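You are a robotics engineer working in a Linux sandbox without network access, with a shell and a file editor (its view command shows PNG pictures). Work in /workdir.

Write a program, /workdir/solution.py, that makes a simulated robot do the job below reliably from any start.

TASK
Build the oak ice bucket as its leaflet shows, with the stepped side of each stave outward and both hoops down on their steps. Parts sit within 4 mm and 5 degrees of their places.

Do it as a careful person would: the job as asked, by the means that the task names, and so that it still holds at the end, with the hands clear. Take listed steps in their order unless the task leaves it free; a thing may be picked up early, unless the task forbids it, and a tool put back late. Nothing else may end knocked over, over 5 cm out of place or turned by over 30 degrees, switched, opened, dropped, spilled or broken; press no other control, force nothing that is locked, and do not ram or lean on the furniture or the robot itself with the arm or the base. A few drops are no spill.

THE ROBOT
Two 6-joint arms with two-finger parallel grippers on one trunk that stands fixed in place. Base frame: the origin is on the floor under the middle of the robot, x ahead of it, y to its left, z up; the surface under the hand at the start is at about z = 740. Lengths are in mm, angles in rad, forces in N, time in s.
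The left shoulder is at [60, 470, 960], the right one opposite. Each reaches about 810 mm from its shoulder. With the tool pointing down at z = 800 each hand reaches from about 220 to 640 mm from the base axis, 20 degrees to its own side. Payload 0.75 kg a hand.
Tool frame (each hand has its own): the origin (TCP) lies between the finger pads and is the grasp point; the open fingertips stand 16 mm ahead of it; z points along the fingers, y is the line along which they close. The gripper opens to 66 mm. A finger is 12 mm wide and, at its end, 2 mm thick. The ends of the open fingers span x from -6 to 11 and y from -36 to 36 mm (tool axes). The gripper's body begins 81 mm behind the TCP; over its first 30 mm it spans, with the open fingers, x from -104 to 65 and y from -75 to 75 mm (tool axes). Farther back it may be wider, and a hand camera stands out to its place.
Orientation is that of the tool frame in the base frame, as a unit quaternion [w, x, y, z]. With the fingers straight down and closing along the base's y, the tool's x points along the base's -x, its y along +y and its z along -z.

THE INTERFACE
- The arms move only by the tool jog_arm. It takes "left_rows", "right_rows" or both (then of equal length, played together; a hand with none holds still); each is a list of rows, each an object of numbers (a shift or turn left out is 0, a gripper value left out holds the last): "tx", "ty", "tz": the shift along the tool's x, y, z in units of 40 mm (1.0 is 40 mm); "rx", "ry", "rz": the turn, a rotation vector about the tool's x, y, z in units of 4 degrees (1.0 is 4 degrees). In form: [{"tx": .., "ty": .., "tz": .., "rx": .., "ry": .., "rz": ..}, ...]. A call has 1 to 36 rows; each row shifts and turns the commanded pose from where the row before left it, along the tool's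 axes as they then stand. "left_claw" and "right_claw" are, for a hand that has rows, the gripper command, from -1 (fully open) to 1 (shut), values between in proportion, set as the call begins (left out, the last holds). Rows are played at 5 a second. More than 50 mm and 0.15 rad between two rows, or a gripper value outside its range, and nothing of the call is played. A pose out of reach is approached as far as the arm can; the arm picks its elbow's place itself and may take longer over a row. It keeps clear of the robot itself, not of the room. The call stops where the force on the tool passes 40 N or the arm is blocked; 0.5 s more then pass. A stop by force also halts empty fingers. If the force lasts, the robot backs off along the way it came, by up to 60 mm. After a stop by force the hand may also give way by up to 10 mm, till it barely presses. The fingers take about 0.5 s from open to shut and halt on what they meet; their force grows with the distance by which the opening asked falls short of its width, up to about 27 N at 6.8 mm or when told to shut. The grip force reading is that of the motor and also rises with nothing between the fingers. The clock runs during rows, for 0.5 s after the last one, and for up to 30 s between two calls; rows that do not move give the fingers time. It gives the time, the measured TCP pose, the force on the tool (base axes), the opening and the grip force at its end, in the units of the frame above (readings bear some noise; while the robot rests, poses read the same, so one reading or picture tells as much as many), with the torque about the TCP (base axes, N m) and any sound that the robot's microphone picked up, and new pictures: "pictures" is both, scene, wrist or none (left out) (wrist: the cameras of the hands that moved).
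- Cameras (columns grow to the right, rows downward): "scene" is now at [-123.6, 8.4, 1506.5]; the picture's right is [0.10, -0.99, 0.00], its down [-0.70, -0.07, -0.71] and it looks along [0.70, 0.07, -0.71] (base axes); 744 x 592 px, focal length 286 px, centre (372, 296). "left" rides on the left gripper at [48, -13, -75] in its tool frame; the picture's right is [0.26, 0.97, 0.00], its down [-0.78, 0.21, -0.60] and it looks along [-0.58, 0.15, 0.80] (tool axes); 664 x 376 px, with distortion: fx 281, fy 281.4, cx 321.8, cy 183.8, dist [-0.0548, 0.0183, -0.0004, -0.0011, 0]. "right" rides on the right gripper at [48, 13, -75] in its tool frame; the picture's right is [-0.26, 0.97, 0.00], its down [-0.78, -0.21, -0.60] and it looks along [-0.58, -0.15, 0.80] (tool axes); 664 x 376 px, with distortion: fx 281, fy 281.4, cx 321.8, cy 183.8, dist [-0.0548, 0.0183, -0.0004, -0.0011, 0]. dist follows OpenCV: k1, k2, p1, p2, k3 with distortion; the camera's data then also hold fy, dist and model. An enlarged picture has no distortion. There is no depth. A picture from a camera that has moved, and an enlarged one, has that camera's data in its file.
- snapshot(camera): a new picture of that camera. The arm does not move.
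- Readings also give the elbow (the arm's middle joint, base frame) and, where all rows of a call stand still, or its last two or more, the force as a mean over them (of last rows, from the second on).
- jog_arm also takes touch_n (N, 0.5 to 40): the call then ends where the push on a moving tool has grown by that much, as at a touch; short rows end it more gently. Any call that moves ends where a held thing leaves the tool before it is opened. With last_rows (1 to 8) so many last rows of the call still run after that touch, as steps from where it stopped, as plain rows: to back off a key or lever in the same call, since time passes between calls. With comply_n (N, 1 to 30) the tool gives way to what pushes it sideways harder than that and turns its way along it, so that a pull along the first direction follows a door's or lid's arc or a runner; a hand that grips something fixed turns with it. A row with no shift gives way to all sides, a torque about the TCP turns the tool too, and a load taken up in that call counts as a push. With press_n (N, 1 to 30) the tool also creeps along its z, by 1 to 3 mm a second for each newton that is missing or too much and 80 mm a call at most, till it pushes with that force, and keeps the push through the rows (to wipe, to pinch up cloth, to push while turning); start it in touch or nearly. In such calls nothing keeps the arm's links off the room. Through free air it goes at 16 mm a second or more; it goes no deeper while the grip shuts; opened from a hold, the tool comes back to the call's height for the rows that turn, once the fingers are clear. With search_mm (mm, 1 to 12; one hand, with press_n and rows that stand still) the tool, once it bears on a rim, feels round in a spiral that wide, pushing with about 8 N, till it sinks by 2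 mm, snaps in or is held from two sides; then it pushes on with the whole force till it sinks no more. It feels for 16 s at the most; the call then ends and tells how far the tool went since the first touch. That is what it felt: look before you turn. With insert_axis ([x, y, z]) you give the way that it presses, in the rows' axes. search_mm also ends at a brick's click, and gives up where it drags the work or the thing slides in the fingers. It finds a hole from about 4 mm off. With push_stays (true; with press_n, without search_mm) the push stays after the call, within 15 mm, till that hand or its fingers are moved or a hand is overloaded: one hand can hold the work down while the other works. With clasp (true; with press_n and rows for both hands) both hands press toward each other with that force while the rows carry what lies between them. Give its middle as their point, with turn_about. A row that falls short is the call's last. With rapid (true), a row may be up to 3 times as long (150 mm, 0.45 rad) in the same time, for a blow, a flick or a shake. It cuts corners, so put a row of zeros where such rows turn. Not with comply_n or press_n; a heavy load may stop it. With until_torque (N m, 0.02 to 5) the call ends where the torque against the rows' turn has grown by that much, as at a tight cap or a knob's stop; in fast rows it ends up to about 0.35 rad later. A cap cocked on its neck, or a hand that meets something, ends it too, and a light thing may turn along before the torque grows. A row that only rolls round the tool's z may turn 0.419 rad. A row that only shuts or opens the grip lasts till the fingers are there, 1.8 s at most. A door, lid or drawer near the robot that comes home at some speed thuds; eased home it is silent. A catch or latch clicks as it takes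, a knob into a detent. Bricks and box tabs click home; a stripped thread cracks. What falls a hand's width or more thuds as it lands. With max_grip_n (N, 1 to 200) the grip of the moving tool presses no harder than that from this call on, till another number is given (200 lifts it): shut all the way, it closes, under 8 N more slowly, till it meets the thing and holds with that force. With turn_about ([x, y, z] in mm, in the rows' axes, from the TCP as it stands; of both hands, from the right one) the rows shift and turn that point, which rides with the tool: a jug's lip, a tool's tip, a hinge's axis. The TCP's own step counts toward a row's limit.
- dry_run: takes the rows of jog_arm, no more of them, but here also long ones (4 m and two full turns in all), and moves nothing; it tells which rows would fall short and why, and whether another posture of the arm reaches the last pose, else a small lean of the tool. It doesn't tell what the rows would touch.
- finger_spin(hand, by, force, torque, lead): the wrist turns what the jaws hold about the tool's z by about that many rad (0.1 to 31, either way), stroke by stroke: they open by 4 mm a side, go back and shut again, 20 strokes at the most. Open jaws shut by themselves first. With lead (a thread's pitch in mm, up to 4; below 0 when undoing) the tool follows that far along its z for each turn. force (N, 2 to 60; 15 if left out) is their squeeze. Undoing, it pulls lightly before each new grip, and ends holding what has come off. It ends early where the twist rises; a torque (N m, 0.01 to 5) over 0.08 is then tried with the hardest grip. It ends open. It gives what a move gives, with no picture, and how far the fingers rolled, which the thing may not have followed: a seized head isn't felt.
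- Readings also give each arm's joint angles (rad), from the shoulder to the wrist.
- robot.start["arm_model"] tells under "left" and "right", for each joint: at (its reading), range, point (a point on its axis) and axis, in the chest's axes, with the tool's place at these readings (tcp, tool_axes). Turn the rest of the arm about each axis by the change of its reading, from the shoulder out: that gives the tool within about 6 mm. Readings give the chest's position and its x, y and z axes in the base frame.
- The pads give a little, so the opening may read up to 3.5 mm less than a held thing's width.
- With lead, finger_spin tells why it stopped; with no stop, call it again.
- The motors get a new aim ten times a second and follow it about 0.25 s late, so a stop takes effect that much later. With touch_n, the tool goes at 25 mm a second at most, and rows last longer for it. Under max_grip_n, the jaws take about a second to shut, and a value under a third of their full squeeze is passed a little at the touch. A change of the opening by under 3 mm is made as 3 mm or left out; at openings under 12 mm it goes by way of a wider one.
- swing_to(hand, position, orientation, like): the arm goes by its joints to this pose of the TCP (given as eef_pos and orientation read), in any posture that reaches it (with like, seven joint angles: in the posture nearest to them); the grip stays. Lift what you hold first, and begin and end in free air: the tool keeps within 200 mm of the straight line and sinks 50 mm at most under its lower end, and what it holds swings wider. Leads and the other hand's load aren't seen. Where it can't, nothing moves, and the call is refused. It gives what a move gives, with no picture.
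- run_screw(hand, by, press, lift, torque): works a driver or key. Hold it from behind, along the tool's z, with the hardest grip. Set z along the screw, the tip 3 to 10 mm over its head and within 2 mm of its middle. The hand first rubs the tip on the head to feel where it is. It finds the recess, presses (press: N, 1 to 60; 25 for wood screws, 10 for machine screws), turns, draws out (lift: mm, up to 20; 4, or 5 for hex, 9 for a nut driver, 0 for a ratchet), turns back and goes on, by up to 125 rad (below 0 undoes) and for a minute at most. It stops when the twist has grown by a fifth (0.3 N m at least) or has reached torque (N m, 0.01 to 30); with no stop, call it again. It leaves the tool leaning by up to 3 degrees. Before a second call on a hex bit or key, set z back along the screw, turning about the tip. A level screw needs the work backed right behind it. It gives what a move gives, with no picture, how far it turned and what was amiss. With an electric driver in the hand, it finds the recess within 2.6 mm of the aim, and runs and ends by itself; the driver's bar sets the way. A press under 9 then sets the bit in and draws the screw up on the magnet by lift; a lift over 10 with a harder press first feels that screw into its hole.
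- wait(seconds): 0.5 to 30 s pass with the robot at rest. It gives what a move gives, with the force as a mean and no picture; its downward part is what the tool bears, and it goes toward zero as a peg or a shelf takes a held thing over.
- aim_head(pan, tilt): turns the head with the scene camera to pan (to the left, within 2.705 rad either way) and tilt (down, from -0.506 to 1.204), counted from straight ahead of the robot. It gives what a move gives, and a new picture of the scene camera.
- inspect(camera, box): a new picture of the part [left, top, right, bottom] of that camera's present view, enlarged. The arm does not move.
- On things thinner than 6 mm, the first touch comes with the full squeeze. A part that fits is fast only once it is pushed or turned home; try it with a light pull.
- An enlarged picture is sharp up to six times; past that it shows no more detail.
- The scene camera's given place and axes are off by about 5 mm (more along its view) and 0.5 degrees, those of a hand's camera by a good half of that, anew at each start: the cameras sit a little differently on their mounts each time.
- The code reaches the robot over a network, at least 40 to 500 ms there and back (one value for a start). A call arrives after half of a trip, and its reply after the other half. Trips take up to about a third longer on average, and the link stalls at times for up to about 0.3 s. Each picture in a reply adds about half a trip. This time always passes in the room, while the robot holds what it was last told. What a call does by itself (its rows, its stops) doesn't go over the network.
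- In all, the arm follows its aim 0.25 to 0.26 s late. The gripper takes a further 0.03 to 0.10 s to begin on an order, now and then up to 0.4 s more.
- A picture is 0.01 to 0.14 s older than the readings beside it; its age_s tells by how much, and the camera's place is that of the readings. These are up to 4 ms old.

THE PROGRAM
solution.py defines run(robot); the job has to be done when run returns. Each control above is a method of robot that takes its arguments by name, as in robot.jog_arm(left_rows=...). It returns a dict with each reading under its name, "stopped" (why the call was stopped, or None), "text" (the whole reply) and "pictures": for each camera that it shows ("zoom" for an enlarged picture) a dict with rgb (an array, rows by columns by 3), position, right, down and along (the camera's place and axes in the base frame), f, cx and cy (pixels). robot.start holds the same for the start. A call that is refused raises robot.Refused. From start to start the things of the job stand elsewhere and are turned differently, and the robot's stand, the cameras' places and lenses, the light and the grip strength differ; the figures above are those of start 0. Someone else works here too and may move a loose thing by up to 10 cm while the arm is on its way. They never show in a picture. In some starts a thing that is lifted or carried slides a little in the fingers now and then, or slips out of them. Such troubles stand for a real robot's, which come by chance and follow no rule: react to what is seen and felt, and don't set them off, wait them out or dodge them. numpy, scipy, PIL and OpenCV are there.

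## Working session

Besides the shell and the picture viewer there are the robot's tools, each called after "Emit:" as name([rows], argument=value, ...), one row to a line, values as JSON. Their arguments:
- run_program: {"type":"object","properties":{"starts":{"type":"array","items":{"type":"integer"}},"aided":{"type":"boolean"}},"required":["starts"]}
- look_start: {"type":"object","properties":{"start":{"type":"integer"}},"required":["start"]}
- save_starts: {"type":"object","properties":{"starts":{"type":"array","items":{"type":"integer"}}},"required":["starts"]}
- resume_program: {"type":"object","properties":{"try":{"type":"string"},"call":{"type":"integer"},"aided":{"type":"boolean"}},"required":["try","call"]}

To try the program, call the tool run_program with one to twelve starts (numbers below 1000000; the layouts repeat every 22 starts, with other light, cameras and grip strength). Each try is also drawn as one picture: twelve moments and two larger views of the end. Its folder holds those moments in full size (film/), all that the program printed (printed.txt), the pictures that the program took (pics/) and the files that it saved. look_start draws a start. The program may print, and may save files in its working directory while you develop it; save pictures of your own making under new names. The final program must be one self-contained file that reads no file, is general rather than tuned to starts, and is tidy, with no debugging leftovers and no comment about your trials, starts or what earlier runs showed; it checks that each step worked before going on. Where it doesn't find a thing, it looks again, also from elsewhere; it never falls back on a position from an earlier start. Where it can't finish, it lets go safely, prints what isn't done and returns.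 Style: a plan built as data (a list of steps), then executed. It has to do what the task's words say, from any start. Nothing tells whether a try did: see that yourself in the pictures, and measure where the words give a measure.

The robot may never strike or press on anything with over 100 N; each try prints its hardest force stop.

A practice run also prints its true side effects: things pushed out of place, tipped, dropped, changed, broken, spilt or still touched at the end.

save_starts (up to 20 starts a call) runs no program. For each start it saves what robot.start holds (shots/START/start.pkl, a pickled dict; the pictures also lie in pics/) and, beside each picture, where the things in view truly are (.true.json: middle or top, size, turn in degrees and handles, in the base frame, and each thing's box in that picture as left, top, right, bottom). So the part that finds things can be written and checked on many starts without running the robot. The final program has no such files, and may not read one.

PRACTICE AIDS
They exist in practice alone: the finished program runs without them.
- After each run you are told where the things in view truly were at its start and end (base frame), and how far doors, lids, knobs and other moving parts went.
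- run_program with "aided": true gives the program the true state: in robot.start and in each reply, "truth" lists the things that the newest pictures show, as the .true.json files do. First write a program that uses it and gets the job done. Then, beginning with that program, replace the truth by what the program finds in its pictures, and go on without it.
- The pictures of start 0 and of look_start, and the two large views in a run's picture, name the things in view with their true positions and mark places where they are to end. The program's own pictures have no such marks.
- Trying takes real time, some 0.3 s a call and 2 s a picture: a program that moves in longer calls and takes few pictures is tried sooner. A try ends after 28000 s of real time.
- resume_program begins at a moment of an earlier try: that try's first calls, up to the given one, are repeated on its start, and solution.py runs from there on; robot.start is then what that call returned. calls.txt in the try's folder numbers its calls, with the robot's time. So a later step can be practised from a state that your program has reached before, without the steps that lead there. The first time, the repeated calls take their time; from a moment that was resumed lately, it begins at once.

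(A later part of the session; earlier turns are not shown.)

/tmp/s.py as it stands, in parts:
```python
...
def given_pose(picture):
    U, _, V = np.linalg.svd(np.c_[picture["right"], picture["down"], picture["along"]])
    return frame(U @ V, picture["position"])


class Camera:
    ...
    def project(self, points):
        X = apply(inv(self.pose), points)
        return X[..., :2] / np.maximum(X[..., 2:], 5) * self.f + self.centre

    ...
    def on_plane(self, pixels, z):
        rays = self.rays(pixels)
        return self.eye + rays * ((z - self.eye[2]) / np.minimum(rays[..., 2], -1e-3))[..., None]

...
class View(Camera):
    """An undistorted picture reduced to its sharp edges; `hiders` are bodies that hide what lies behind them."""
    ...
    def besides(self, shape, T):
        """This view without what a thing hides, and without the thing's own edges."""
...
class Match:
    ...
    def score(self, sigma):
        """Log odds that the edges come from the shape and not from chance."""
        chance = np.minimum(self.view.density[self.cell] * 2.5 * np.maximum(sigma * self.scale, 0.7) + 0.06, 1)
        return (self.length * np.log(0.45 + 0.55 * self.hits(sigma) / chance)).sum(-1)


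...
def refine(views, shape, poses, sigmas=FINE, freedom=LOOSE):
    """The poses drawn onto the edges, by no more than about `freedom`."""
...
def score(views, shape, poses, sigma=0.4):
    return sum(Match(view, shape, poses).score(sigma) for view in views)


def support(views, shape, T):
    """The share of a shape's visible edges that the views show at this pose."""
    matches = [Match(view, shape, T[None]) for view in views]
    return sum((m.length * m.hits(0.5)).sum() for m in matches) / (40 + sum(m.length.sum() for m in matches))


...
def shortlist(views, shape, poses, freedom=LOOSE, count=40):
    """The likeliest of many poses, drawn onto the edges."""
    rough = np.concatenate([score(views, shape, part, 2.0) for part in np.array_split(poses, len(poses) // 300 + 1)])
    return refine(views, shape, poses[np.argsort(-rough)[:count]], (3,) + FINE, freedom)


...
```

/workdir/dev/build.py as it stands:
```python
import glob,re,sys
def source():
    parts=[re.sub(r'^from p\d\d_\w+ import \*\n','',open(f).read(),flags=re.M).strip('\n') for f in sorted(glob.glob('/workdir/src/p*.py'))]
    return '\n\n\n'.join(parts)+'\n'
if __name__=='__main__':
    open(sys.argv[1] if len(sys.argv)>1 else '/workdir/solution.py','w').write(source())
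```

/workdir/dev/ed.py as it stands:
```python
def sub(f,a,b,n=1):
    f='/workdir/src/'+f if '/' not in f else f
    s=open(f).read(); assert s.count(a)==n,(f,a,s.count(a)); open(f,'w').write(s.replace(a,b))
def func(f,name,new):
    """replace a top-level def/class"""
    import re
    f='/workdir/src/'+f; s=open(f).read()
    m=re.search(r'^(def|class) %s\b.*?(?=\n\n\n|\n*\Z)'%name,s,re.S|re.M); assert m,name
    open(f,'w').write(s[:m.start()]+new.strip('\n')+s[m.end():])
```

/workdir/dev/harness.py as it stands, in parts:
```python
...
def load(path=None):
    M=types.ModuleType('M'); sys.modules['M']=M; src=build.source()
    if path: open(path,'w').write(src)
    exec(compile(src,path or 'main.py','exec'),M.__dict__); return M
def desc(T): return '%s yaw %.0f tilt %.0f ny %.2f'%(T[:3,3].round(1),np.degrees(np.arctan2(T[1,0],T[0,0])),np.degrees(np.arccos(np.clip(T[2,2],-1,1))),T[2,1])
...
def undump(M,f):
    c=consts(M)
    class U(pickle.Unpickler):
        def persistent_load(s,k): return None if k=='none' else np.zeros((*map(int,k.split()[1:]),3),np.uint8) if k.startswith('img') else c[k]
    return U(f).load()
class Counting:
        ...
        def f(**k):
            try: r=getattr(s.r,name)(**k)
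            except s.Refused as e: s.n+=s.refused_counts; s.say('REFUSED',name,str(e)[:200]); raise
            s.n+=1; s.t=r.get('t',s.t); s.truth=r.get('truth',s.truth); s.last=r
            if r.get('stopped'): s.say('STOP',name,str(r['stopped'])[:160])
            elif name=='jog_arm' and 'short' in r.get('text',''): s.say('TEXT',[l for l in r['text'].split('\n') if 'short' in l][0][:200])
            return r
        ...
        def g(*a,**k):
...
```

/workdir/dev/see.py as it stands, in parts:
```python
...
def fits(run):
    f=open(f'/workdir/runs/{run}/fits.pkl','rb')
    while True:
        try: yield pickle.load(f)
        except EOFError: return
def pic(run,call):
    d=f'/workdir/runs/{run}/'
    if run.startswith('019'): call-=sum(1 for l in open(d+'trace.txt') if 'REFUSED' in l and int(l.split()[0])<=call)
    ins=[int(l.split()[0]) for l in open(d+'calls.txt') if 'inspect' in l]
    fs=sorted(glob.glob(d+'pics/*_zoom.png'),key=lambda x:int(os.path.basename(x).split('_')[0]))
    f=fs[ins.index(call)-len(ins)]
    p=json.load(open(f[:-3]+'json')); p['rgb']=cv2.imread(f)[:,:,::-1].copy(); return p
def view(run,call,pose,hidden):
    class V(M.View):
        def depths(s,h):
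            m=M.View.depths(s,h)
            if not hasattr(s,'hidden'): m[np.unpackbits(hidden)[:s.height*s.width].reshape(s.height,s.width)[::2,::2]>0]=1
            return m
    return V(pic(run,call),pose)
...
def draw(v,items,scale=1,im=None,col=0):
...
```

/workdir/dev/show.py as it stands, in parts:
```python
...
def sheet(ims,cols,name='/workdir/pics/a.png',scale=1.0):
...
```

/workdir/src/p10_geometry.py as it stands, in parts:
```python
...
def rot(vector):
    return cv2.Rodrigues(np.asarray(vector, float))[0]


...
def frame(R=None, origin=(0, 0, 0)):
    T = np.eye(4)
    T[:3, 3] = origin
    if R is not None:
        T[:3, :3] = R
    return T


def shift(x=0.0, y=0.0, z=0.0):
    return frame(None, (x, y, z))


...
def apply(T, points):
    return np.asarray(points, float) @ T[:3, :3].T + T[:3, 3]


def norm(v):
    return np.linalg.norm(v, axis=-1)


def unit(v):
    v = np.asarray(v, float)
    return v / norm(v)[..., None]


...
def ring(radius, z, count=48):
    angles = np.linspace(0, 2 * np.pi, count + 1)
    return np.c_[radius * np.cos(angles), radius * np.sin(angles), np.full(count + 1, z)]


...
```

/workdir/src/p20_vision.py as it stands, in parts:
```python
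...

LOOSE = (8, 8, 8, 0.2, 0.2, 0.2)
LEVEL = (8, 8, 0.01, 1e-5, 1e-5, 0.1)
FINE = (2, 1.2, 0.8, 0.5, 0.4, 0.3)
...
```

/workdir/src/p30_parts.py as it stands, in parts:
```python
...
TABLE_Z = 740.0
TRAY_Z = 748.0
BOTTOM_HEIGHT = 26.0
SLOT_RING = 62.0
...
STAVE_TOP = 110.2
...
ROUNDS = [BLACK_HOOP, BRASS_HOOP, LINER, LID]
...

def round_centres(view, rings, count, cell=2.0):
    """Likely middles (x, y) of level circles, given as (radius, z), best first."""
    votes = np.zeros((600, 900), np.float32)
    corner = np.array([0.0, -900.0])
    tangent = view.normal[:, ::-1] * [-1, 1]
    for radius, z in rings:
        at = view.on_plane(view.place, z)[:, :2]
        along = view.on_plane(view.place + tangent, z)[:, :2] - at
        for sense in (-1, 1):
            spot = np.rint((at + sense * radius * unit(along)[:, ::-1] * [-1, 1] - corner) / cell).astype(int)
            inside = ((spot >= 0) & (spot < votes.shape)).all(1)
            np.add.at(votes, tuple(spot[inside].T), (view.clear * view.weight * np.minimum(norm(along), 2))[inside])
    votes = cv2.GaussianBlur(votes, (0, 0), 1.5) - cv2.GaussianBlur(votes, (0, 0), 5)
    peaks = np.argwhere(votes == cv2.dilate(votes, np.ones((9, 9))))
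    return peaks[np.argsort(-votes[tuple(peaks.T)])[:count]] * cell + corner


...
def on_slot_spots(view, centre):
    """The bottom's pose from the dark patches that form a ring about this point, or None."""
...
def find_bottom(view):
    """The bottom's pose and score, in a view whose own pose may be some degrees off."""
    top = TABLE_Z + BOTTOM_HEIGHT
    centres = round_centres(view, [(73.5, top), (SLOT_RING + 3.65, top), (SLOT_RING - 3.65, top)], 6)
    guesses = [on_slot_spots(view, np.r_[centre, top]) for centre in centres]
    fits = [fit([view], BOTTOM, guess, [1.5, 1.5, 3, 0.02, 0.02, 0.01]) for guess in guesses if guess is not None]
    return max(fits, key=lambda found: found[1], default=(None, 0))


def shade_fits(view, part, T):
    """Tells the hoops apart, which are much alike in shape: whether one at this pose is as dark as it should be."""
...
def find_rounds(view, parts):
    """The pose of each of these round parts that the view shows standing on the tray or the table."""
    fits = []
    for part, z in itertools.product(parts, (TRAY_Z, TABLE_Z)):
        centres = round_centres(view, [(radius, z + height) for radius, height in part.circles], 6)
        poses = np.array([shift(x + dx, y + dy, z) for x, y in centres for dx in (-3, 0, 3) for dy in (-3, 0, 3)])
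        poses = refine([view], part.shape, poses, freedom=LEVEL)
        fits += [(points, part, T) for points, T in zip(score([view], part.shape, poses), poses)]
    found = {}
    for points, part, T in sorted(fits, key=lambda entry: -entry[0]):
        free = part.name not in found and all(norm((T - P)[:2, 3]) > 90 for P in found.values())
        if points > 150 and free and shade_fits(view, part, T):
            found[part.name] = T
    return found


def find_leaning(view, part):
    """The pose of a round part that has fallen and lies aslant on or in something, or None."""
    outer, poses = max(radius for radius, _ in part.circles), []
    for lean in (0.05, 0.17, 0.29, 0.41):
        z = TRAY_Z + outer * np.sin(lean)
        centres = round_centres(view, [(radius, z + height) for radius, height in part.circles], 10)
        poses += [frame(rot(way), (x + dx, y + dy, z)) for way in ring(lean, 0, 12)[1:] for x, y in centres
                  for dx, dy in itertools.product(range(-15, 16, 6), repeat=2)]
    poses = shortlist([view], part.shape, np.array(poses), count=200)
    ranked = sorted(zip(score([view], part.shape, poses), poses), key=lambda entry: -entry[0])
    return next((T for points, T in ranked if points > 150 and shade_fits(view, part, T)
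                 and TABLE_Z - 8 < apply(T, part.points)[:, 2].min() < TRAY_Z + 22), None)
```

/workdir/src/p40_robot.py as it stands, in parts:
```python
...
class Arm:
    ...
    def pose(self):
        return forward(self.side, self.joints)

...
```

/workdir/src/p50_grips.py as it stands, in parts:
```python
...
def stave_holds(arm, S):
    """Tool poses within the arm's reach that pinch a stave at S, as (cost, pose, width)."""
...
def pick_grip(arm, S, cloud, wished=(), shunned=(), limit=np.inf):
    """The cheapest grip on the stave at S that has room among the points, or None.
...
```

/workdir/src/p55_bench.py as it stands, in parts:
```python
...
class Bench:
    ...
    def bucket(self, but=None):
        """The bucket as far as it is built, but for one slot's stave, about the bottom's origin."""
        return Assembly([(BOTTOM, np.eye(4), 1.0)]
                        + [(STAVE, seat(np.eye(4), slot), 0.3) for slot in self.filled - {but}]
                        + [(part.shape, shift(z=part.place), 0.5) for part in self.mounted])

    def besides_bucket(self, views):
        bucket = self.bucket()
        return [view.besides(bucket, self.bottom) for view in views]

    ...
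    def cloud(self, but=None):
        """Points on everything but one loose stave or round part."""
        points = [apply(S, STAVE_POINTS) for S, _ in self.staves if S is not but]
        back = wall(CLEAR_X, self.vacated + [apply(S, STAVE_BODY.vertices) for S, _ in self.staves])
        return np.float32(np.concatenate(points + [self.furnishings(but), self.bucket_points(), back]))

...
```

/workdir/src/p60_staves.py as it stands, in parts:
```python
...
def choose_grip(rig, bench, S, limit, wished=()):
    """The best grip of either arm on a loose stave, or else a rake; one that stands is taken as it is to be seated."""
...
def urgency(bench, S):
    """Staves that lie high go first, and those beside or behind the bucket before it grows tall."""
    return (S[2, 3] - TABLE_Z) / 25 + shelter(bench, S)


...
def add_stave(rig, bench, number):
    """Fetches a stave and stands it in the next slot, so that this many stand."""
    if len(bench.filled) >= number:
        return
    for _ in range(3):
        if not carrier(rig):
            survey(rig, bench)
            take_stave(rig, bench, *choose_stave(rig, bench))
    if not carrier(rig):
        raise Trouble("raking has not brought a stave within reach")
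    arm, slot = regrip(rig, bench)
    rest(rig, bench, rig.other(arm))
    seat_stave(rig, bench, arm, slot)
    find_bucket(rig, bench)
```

```bash
cd /workdir/dev; cat show.py | head -30; cat > t_end.py <<'E'
from see import *
ims=[]
for s in sys.argv[1:]:
    run=os.path.basename(glob.glob('/workdir/runs/'+s)[0]); F=[f for f in fits(run) if f['who']=='find_bucket']
    c=F[-1]['views'][0][0]; im=pic(run,c)['rgb']; im=cv2.resize(im,None,fx=.6,fy=.6,interpolation=cv2.INTER_AREA); cv2.putText(im,run[4:]+' '+str(c),(5,20),0,.6,(255,255,0),2); ims.append(im)
sheet(ims,4)
E
python t_end.py 023_start22 023_start23 023_start24 023_start25 023_start28 023_start30 023_start32 023_start33
```

```text
import cv2,numpy as np
def sheet(ims,cols,name='/workdir/pics/a.png',scale=1.0):
    H=max(i.shape[0] for i in ims); W=max(i.shape[1] for i in ims)
    rows=-(-len(ims)//cols); S=np.zeros((rows*H,cols*W,3),np.uint8)
    for k,i in enumerate(ims):
        if i.ndim==2: i=np.dstack([i]*3)
        S[k//cols*H:k//cols*H+i.shape[0],k%cols*W:k%cols*W+i.shape[1]]=i[:,:,::-1]
    if scale!=1: S=cv2.resize(S,None,fx=scale,fy=scale,interpolation=cv2.INTER_AREA if scale<1 else cv2.INTER_CUBIC)
    cv2.imwrite(name,S)
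```

View /workdir/pics/a.png

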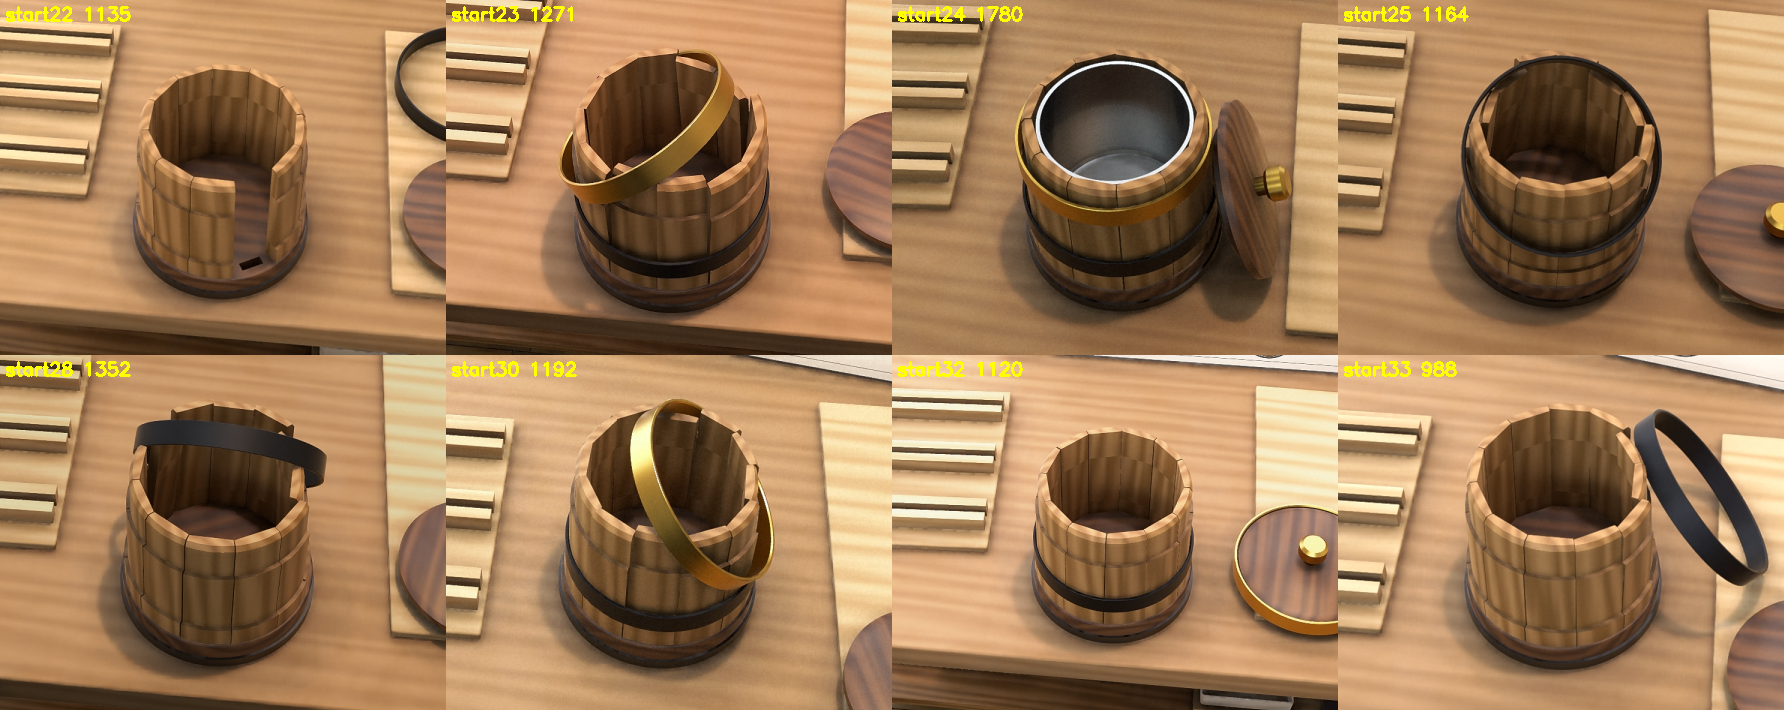

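```bash
cd /workdir; sed -n 125,165p runs/023_start22/trace.txt | cut -c1-210; grep -n 'survey rack' runs/023_start22/trace.txt | cut -c1-200 | sed -n 7,22p
```

```text
 260   463 ckpt seat_stave
 260   463 > seat_stave left 5
 262   471 FAULT ('slot', 3) [479.3 117.1 868.1] yaw -32 tilt 1 ny 0.00
 264   474     shut left 0.0
 264   474 PRINT stave 3: slipped (fault) 
 264   474 ckpt recover
 264   474 > recover 0
 269   481     find_bucket 0.66 [440.2  44.1 765.9] yaw -92 tilt 0 ny -0.00
 269   481 bottom [440.2  44.1 765.9] yaw -92 tilt 0 ny -0.00
 269   481 ckpt survey
 274   486 survey rack [564.6 275.3 740. ] yaw -0  904(484,330,768) 775(556,408,763) 577(459,293,763) 545(362,335,745) 553(386,279,754) 507(544,57,744) 447(657,100,742) 398(606,393,769) 158(628,247,811)
 274   486 < choose_stave ([385.7 279.4 753.8] yaw 21 tilt 85 ny -1.00, Grip(0.9 left w35/44 z[  0   0 -10])) cpu6.5
 274   486 > take_stave [385.7 279.4 753.8] yaw 21 tilt 85 ny -1.00 Grip(0.9 left w35/44 z[  0   0 -10])
 277   500     close 0.62 316 [-1.1 -1.2  0.2 -0.5  1.  -0.4]
 280   505     reach left [ 0.3 -0.1  0.3 -0.1 -0.1 -0.1]
 280   505     reach left [ 0.3 -0.1  2.1 -0.1 -0.1 -0.1]
 281   507     shut left 33.2
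 285   511   inhand  0.57/206[ 0.1 -0.8 -0.9 -0.4 -0.9 -0.7] 0.75/381[ 1.  -0.1 -0.3 -0.3 -1.  -0.5]
 285   511   held left w33.2 G [  0.1 -11.3  11.7] z [-0.1 10.  -0.8] y [10.   0.1  0.1]
 285   511 ckpt regrip
 285   511 ckpt hand_over
 285   511 > hand_over left ([ 1.7 -0.5 52.1] yaw 0 tilt 154 ny -0.00)
 290   524     taker 0.79 [-2.   0.   1.5 -0.2 -0.2  0.1]
 293   529     reach right [ 1.   1.1 -0.4 -0.4  0.  -0.3]
 293   529     reach right [ 1.   1.1 -0.4 -0.4  0.  -0.3]
 294   530     shut right 7.8
 301   546   inhand  0.77/87[-0.3  0.3  0.8 -0.   0.4 -0.5] 0.67/234[-0.1 -0.7  0.2 -0.1  0.5 -0.4]
 301   546   held right w7.7 G [ 1.8 -0.2 52.4] z [-4.4 -0.1 -9. ] y [  0.1 -10.    0.1]
 301   546 < regrip (right, 2) cpu2.0
 301   546 ckpt seat_stave
 301   546 > seat_stave right 2
 305   551     at 2 0.74 tip [ 6.7 21.2 41.5] rot [0.  0.6 0.5]  b0.78[-0.3  0.9 -0.  -0. ] b0.68[ 0.1 -0.  -0.1  0.1]
 309   554     at 2 0.65 tip [-1.8  3.8 11.6] rot [ 0.1  1.4 -0.3]  b0.72[-0.6  1.1 -0.3  0.3] b0.67[ 0.1  0.  -0.2  0.1]
 313   556     at 2 0.60 tip [-0.4  0.4  4. ] rot [-0.3  0.7 -0.6]  b0.75[-0.4  1.  -0.2  0.3] b0.66[-0.   0.   0.   0.1]
 313   556 < line_up 0.48 cpu2.1
 315   562 < lower_in 14.61 cpu0.0
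 317   562     at 2 0.55 tip [ -0.4   0.4 -14.4] rot [ 0.2  0.3 -1.7]  b0.78[ 0.2  1.4 -0.4  0.6] b0.65[ 0.   0.  -0.   0.1]
 322   568     stands 0.60 [-0.8  0.3  1.  -0.  -0.2 -0.3]  b0.70[-0.   1.  -0.5  0.6] b0.63[ 0.1  0.1 -0.1  0.1]
 322   568 < stands_in 1.01 cpu0.7
 325   573     find_bucket 0.64 [440.2  44.2 765.9] yaw -92 tilt 0 ny -0.00
 325   573 bottom [440.2  44.2 765.9] yaw -92 tilt 0 ny -0.00
135: 274   486 survey rack [564.6 275.3 740. ] yaw -0  904(484,330,768) 775(556,408,763) 577(459,293,763) 545(362,335,745) 553(386,279,754) 507(544,57,744) 447(657,100,742) 398(606,393,769) 158(628,24
169: 330   580 survey rack [563.7 274.  740. ] yaw -0  848(484,330,767) 650(459,293,763) 604(362,335,745) 332(614,397,758) 280(655,101,746) 249(544,57,743) 379(641,248,812)
213: 408   702 survey rack [564.1 276.1 740. ] yaw -0  789(485,330,769) 632(362,335,745) 595(458,293,763) 406(557,408,762) 384(544,56,743) 323(658,101,743) 256(614,398,760)
248: 469   797 survey rack [564.5 275.3 740. ] yaw -0  836(484,329,768) 656(362,335,745) 584(458,293,763) 652(559,409,758) 482(613,397,758) 302(544,56,743)
286: 540   900 survey rack [564.4 274.4 740. ] yaw 0 t 927(484,330,768) 747(459,293,763) 366(614,397,758) 250(544,56,743)
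298: 558   932 survey rack [564.1 276.5 740. ] yaw -0  841(484,329,767) 608(458,293,763) 586(565,410,749) 418(615,464,749) 369(544,56,742) 315(615,401,761)
334: 622  1026 survey rack [564.4 276.3 740. ] yaw -0  831(458,293,763) 649(565,410,748) 561(615,464,747) 428(617,398,757) 136(544,57,743)
377: 697  1144 survey rack [565.  275.3 740. ] yaw -0  647(615,464,747) 460(565,410,748) 390(617,399,758) 168(545,59,744) 134(464,559,760)
416: 775  1249 survey rack [564.4 277.6 740. ] yaw -0  630(615,465,747) 602(566,409,748)
455: 851  1356 survey rack [564.5 276.9 740. ] yaw -0  768(567,410,747)
490: 912  1442 survey rack [564.5 276.9 740. ] yaw -0  599(545,58,744) 146(919,86,782)
497: 924  1468 survey rack [564.5 276.9 740. ] yaw -0  561(545,58,745)
504: 934  1490 survey rack [565.5 277.  740. ] yaw -0  250(545,58,745)
511: 944  1513 survey rack [565.4 272.8 740. ] yaw 0 t 240(545,57,745) 146(287,168,770)
521: 959  1542 survey rack [565.4 272.8 740. ] yaw 0 t 188(546,57,748) 124(768,-137,760)
528: 969  1558 survey rack [565.1 276.4 740. ] yaw -0  497(545,57,744) 131(770,146,757)
```

```bash
cd /workdir/dev; cat > t_22.py <<'E'
from harness import *
M=load()
for ck in (285,):
    rig,bench,step=undump(M,open('/workdir/runs/023_start22/ck/%d.pkl'%ck,'rb'))
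    S=[S for S,p in bench.staves if abs(S[1,3]-57)<9][0]; print(desc(S),S[:3,2],bench.filled,M.urgency(bench,S),bench.front)
    for lim in (20,40):
        t=time.time(); g=M.choose_grip(rig,bench,S,lim); print(lim,g and (g.cost,g.arm.name,g.pull,g.pose[:3,2]),time.time()-t)
    arms=list(rig.arms.values()); cloud=bench.cloud(S)
    for arm in arms:
        print(arm.name,len(list(M.stave_holds(arm,S))),M.pick_grip(arm,S,cloud))
    for sense in (1,-1):
        for way in (M.unit(S[:3,2]*[1,1,0]),np.cross(M.UP,M.unit(S[:3,2]*[1,1,0]))):
            way=way*sense
            print(way,[ (d,round(float(M.STAVE_BODY.gap(M.shift(z=2)@M.shift(*way*d)@S,cloud,1)),1),[round(g.cost,1) for a in arms if (g:=M.pick_grip(a,M.shift(*way*d)@S,cloud,limit=12))]) for d in (30,60,90,120,150,180)])
E
python t_22.py
```

```text
[543.8  56.9 743.7] yaw 32 tilt 90 ny 1.00 [ 0.5 -0.8  0. ] frozenset({3, 4}) 14.91238282331515 452.40067738044866
20 None 2.7605297565460205
40 None 2.7696640491485596
left 270 None
right 0 None
[ 0.5 -0.8  0. ] [(30, 1.0, []), (60, 1.0, []), (90, 1.0, []), (120, 1.0, []), (150, -1.7, []), (180, -4.2, [])]
[ 0.8  0.5 -0. ] [(30, 1.0, [np.float64(2.5)]), (60, 1.0, [np.float64(1.5)]), (90, -5.5, [np.float64(4.7)]), (120, -6.2, []), (150, -6.3, []), (180, -6.1, [])]
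[-0.5  0.8 -0. ] [(30, 1.0, [np.float64(5.4)]), (60, 1.0, [np.float64(3.0)]), (90, -5.4, [np.float64(6.5)]), (120, -5.3, [np.float64(6.1)]), (150, -5.3, [np.float64(10.0)]), (180, -5.2, [np.float64(8.7)])]
[-0.8 -0.5  0. ] [(30, -5.9, []), (60, -5.8, []), (90, -5.4, []), (120, -5.6, [np.float64(7.8)]), (150, -5.8, [np.float64(7.0)]), (180, -6.0, [np.float64(9.4), np.float64(5.7)])]
```

```bash
cd /workdir/dev; cat t_lean.py; grep -n 'part_on_bucket\|ckpt' ../runs/023_start25/trace.txt | tail -5; tail -25 ../runs/023_start25/calls.txt | cut -c1-150
```

```text
from see import *
run='022_start18'; rig,bench,_=undump(M,open(f'/workdir/runs/{run}/ck/1030.pkl','rb'))
ims=[]
for c in (1147,1148,1149,1150):
    p=pic(run,c); v=M.View(p,M.given_pose(p)@rig.head_error).besides(bench.bucket(),bench.bottom); it=[]; v=v.besides(M.LID.shape,M.shift(447.5,-222,749)).besides(M.BRASS_HOOP.shape,M.shift(461,-385,748))
    for part in M.ROUNDS:
        t=time.time(); T=M.find_leaning(v,part); print(c,part.name,None if T is None else (desc(T),M.support([v],part.shape,T),M.score([v],part.shape,T[None])),time.time()-t)
        if T is not None: it.append((part.shape,T))
    ims.append(draw(v,it))
sheet(ims,2)
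582:1124  1804 ckpt part_on_bucket
585:1139  1823 ckpt recover
590:1144  1836 ckpt part_on_bucket
593:1159  1856 ckpt recover
598:1164  1869 ckpt part_on_bucket
1163 1869.0 s swing_to
1164 1869.1 s inspect
1165 1873.0 s jog_arm
1166 1873.8 s swing_to
1167 1877.3 s jog_arm
1168 1878.1 s swing_to
1169 1878.2 s inspect
1170 1878.7 s inspect
1171 1879.3 s inspect
1172 1883.5 s jog_arm
1173 1884.3 s swing_to
1174 1887.6 s jog_arm
1175 1888.4 s swing_to
1176 1888.5 s inspect
1177 1889.5 s inspect
1178 1890.8 s inspect
1179 1892.0 s inspect
1180 1898.2 s jog_arm
1181 1899.0 s swing_to
1182 1900.1 s jog_arm
1183 1900.9 s swing_to
1184 1902.0 s jog_arm
1185 1902.8 s swing_to
1186 1903.9 s jog_arm
1187 1904.7 s swing_to
```

```bash
cd /workdir; rm -rf src_023; cp -r src src_023; cd dev; cat > e1.py <<'E'
from ed import *
func('p30_parts.py','round_centres','''
def round_centres(view, circles, z, count, axis=UP, cell=2.0):
    """Likely origins, at height z, of a part whose circles (radius, height) lie about this axis; best first."""
    votes, corner = np.zeros((400, 750), np.float32), np.array([100.0, -750.0])
    ahead = view.place + view.normal[:, ::-1] * [-1, 1]
    at = view.on_plane(view.place, z)
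    weight = view.clear * view.weight * np.minimum(norm(view.on_plane(ahead, z) - at), 2)
    rays = view.rays(view.place)
    across = np.cross(rays, view.rays(ahead))
    inward = unit(across - np.outer(across @ axis, axis))
    for (radius, height), sense in itertools.product(circles, (-1, 1)):
        onward = sense * radius * inward - height * axis
        origins = at + onward - rays * onward[:, 2:] / np.minimum(rays[:, 2:], -1e-3)
        spot = np.rint((origins[:, :2] - corner) / cell).astype(int)
        inside = ((spot >= 0) & (spot < votes.shape)).all(1)
        np.add.at(votes, tuple(spot[inside].T), weight[inside])
    votes = cv2.GaussianBlur(votes, (0, 0), 1.5) - cv2.GaussianBlur(votes, (0, 0), 5)
    peaks = np.argwhere((votes == cv2.dilate(votes, np.ones((9, 9)))) & (votes > 0))
    best = peaks[np.argsort(-votes[tuple(peaks.T)])[:count]]
    return np.c_[best * cell + corner, np.full(len(best), z)]
''')
sub('p30_parts.py','''    top = TABLE_Z + BOTTOM_HEIGHT
    centres = round_centres(view, [(73.5, top), (SLOT_RING + 3.65, top), (SLOT_RING - 3.65, top)], 6)
    guesses = [on_slot_spots(view, np.r_[centre, top]) for centre in centres]
''','''    circles = [(73.5, 0), (SLOT_RING + 3.65, 0), (SLOT_RING - 3.65, 0)]
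    guesses = [on_slot_spots(view, centre) for centre in round_centres(view, circles, TABLE_Z + BOTTOM_HEIGHT, 6)]
''')
sub('p30_parts.py','''        centres = round_centres(view, [(radius, z + height) for radius, height in part.circles], 6)
        poses = np.array([shift(x + dx, y + dy, z) for x, y in centres for dx in (-3, 0, 3) for dy in (-3, 0, 3)])
        poses = refine([view], part.shape, poses, freedom=LEVEL)
''','''        poses = [shift(*centre) @ shift(dx, dy) for centre in round_centres(view, part.circles, z, 6)
                 for dx in (-3, 0, 3) for dy in (-3, 0, 3)]
        poses = refine([view], part.shape, np.array(poses), freedom=LEVEL)
''')
func('p30_parts.py','find_leaning','''
def find_leaning(view, part, bottom):
    """The pose of a round part that has fallen and lies aslant on the table's things or on the bucket, or None."""
    outer, poses = max(radius for radius, _ in part.circles), []
    for lean in np.arange(0.1, 1.6, 0.2):
        for way, low in itertools.product(ring(lean, 0, round(26 * np.sin(lean)) + 1)[1:], (TRAY_Z, TRAY_Z + 70)):
            centres = round_centres(view, part.circles, low + outer * np.sin(lean), 4, rot(way)[:, 2])
            poses += [frame(rot(way), centre) for centre in centres]
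    poses = refine([view], part.shape, np.array(poses), (5, 4, 3, 2), (20, 20, 20, 0.3, 0.3, 0.3))
    poses = shortlist([view], part.shape, poses, count=100)
    for points, T in sorted(zip(score([view], part.shape, poses), poses), key=lambda entry: -entry[0]):
        highest = bottom[2, 3] + STAVE_TOP + 8 if norm((T - bottom)[:2, 3]) < 110 else TRAY_Z + 22
        if points > 150 and shade_fits(view, part, T) and TABLE_Z - 8 < apply(T, part.points)[:, 2].min() < highest:
            return T
    return None
''')
sub('p70_rounds.py','find_leaning(view, part)','find_leaning(view, part, bench.bottom)')
E
python e1.py; cat > t_lean.py <<'E'
from see import *
ims=[]
CASES={'023_start23':M.BRASS_HOOP,'023_start24':M.LID,'023_start25':M.BLACK_HOOP,'023_start28':M.BLACK_HOOP,'023_start30':M.BRASS_HOOP,'023_start33':M.BLACK_HOOP,'022_start18':None}
def last4(run):
    ins=[int(l.split()[0]) for l in open(f'/workdir/runs/{run}/calls.txt') if 'inspect' in l]
    return [c for c in ins if all(c+k in ins for k in range(4))][-1]
if __name__=='__main__':
  for run,part in CASES.items():
    c0=last4(run); ck=max(int(f[:-4]) for f in os.listdir(f'/workdir/runs/{run}/ck') if int(f[:-4])<c0)
    rig,bench,_=undump(M,open(f'/workdir/runs/{run}/ck/{ck}.pkl','rb')); part=part or M.ROUNDS[len(bench.mounted)]
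    for c in [c0+int(k) for k in sys.argv[1:]]:
        p=pic(run,c); v=M.View(p,M.given_pose(p)@rig.head_error).besides(bench.bucket(),bench.bottom); it=[]
        for o in M.ROUNDS:
            if o.name in bench.rounds and o is not part: v=v.besides(o.shape,bench.rounds[o.name])
        t=time.time(); T=M.find_leaning(v,part,bench.bottom); print(run,c,part.name,None if T is None else (desc(T),round(M.support([v],part.shape,T),2),M.score([v],part.shape,T[None])),round(time.time()-t))
        if T is not None: it.append((part.shape,T))
        im=draw(v,it,1.5); x,y=np.clip(v.project(bench.bottom[:3,3]+[0,-50,60])*1.5,[220,180],[1116-220,888-180]).astype(int); ims.append(im[y-180:y+180,x-220:x+220])
  sheet(ims,4)
E
python t_lean.py 2 1
```

```text
023_start23 1274 brass hoop ('[377.9  86.8 851.7] yaw -8 tilt 38 ny -0.59', np.float32(0.55), array([371.1], dtype=float32)) 11
023_start23 1273 brass hoop ('[395.7  89.8 839.7] yaw -2 tilt 33 ny -0.53', np.float32(0.55), array([219.5], dtype=float32)) 13
023_start24 1794 lid None 8
023_start24 1793 lid None 10
023_start25 1178 black hoop None 8
023_start25 1177 black hoop None 10
023_start28 1366 black hoop ('[431.8  22.4 835.1] yaw 10 tilt 62 ny 0.12', np.float32(0.54), array([345.8], dtype=float32)) 10
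023_start28 1365 black hoop None 13
023_start30 1206 brass hoop None 8
023_start30 1205 brass hoop ('[416.2 -39.9 851.6] yaw 4 tilt 47 ny 0.73', np.float32(0.58), array([465.8], dtype=float32)) 11
023_start33 1002 black hoop ('[454.9 -17.6 802. ] yaw 8 tilt 53 ny 0.75', np.float32(0.67), array([947.1], dtype=float32)) 8
023_start33 1001 black hoop ('[456.7 -17.6 799.7] yaw 8 tilt 53 ny 0.75', np.float32(0.71), array([996.5], dtype=float32)) 11
022_start18 1149 black hoop ('[ 396.  -227.1  759.5] yaw -1 tilt 16 ny 0.03', np.float32(0.74), array([891.6], dtype=float32)) 11
022_start18 1148 black hoop ('[ 395.  -226.6  761.4] yaw 5 tilt 16 ny 0.01', np.float32(0.7), array([810.2], dtype=float32)) 14
```

View /workdir/pics/a.png

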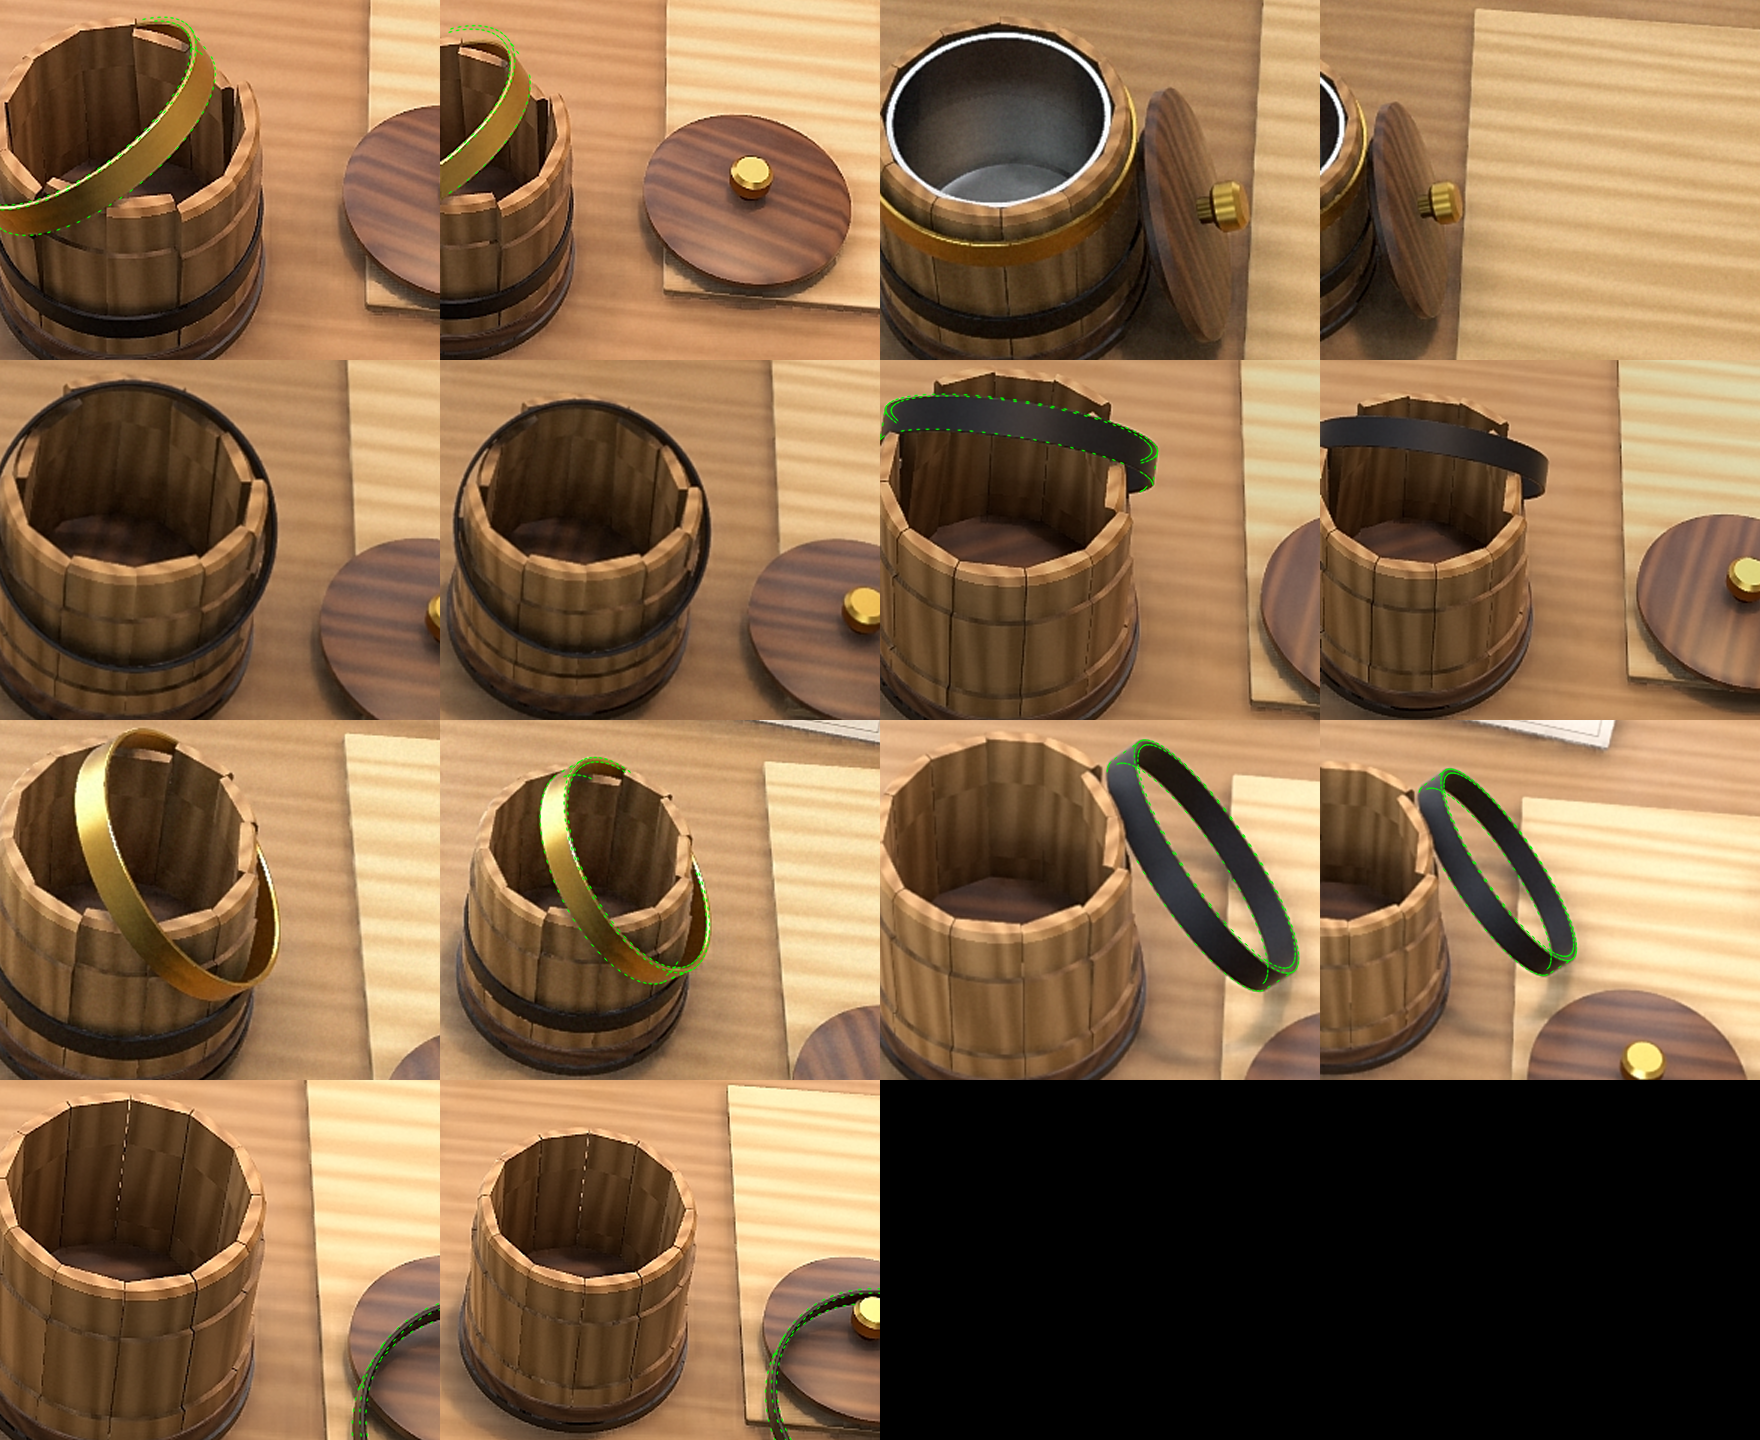

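```bash
cd /workdir/dev; cat > t_lean2.py <<'E'
from t_lean import *
for run,k in (('023_start24',2),('023_start25',2),('023_start30',2),('023_start28',1)):
    part=CASES[run]; c0=last4(run); ck=max(int(f[:-4]) for f in os.listdir(f'/workdir/runs/{run}/ck') if int(f[:-4])<c0)
    rig,bench,_=undump(M,open(f'/workdir/runs/{run}/ck/{ck}.pkl','rb'))
    p=pic(run,c0+k); v=M.View(p,M.given_pose(p)@rig.head_error).besides(bench.bucket(),bench.bottom)
    sl=M.shortlist; got=[]
    M.shortlist=lambda *a,**k:(got.append(sl(*a,**k)),got[-1])[1]
    M.find_leaning(v,part,bench.bottom); M.shortlist=sl
    sc=M.score([v],part.shape,got[0]); print(run)
    for i in np.argsort(-sc)[:4]:
        T=got[0][i]; print('  ',int(sc[i]),desc(T),M.shade_fits(v,part,T),M.apply(T,part.points)[:,2].min().round())
    ims.append(draw(v,[(part.shape,got[0][sc.argmax()])]))
sheet(ims,2)
E
python t_lean2.py
```

```text
023_start24
   113 [709.6  -2.3 806.4] yaw 17 tilt 66 ny -0.79 True 749.0
   110 [384.5  17.8 806.2] yaw 20 tilt 87 ny -0.94 True 741.0
   107 [707.2   7.3 810.1] yaw -23 tilt 74 ny 0.73 True 750.0
   104 [712.8  -7.  801.5] yaw 13 tilt 60 ny -0.77 True 749.0
023_start25
   112 [405.6 -39.  787.4] yaw 1 tilt 22 ny -0.16 True 760.0
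   96 [400.3 -38.9 796.6] yaw 7 tilt 39 ny -0.32 True 751.0
   92 [395.9 -39.8 803.3] yaw 11 tilt 43 ny -0.45 True 754.0
   77 [398.7 -38.2 799.7] yaw 12 tilt 44 ny -0.34 True 750.0
023_start30
   453 [ 360.2 -123.5  816.4] yaw 0 tilt 78 ny 0.98 True 748.0
   209 [459.8 -39.1 805. ] yaw -0 tilt 48 ny 0.74 False 753.0
   196 [454.  -46.2 797.8] yaw 1 tilt 42 ny 0.66 False 751.0
   179 [450.6 -37.6 804. ] yaw -1 tilt 50 ny 0.75 False 751.0
023_start28
   829 [ 455.1 -364.3  719.8] yaw 4 tilt 0 ny -0.00 False 720.0
   682 [ 452.6 -362.2  723.9] yaw 5 tilt 0 ny 0.01 False 723.0
   414 [ 440.5 -354.8  732.8] yaw -6 tilt 5 ny -0.05 False 726.0
   414 [ 435.  -352.5  738.1] yaw -3 tilt 6 ny -0.03 False 730.0
```

```bash
cd /workdir/dev; cat > e2.py <<'E'
from ed import *
func('p30_parts.py','find_leaning','''
def leaning_guesses(view, part):
    """Rough poses of a round part, tipped any way, on the table or as high as the bucket."""
    outer, poses = max(radius for radius, _ in part.circles), []
    for lean in np.arange(0.1, 1.6, 0.2):
        for way, low in itertools.product(ring(lean, 0, round(26 * np.sin(lean)) + 1)[1:], (TRAY_Z, TRAY_Z + 70)):
            centres = round_centres(view, part.circles, low + outer * np.sin(lean), 4, rot(way)[:, 2])
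            poses += [frame(rot(way), centre) for centre in centres]
    poses = refine([view], part.shape, np.array(poses), (5, 4, 3, 2), ROUGH)
    return shortlist([view], part.shape, poses, count=100)


def find_leaning(views, part, bottom):
    """The pose of a round part that has fallen and lies aslant on the table's things or on the bucket, or None."""
    poses = np.concatenate([leaning_guesses(view, part) for view in views])
    poses = refine(views, part.shape, poses, (6, 4, 3) + FINE, ROUGH)
    for points, T in sorted(zip(score(views, part.shape, poses), poses), key=lambda entry: -entry[0]):
        highest = bottom[2, 3] + STAVE_TOP + 8 if norm((T - bottom)[:2, 3]) < 110 else TRAY_Z + 22
        if (points > 150 * len(views) and any(shade_fits(view, part, T) for view in views)
                and TABLE_Z - 8 < apply(T, part.points)[:, 2].min() < highest):
            return T
    return None
''')
sub('p20_vision.py','LOOSE = (8, 8, 8, 0.2, 0.2, 0.2)\n','ROUGH = (20, 20, 20, 0.3, 0.3, 0.3)\nLOOSE = (8, 8, 8, 0.2, 0.2, 0.2)\n')
E
python e2.py; cat > t_lean3.py <<'E'
from t_lean import *
for run,part in CASES.items():
    f=[f for f in fits(run) if f['who']=='part_on_bucket'][-1]; c0=f['views'][0][0]
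    ck=max(int(f[:-4]) for f in os.listdir(f'/workdir/runs/{run}/ck') if int(f[:-4])<c0)
    rig,bench,_=undump(M,open(f'/workdir/runs/{run}/ck/{ck}.pkl','rb')); part=part or M.ROUNDS[len(bench.mounted)]
    vs=bench.besides_bucket([view(run,*x) for x in f['views']])
    for o in M.ROUNDS:
        if o.name in bench.rounds and o is not part: vs=[v.besides(o.shape,bench.rounds[o.name]) for v in vs]
    t=time.time(); T=M.find_leaning(vs,part,bench.bottom); print(run,len(vs),part.name,None if T is None else (desc(T),round(M.support(vs,part.shape,T),2),[int(M.score([v],part.shape,T[None])[0]) for v in vs]),round(time.time()-t))
    if run[-2:] in('24','25','28','30'): ims+=[cv2.resize(draw(v,[] if T is None else [(part.shape,T)]),None,fx=.7,fy=.7,interpolation=cv2.INTER_AREA) for v in vs]
sheet(ims,3)
E
python t_lean3.py
```

```text
023_start23 3 brass hoop ('[379.6  87.8 849.4] yaw -3 tilt 38 ny -0.57', np.float32(0.53), [41, 178, 304]) 19
023_start24 2 lid None 12
023_start25 3 black hoop None 18
023_start28 3 black hoop ('[431.8  22.4 836. ] yaw 20 tilt 61 ny 0.19', np.float32(0.62), [350, 308, 422]) 18
023_start30 3 brass hoop None 18
023_start33 3 black hoop ('[453.2 -17.1 805.4] yaw 10 tilt 53 ny 0.77', np.float32(0.62), [368, 614, 77]) 18
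022_start18 3 black hoop ('[ 397.7 -227.5  756.8] yaw 0 tilt 15 ny 0.03', np.float32(0.62), [-7, 115, 369]) 17
```

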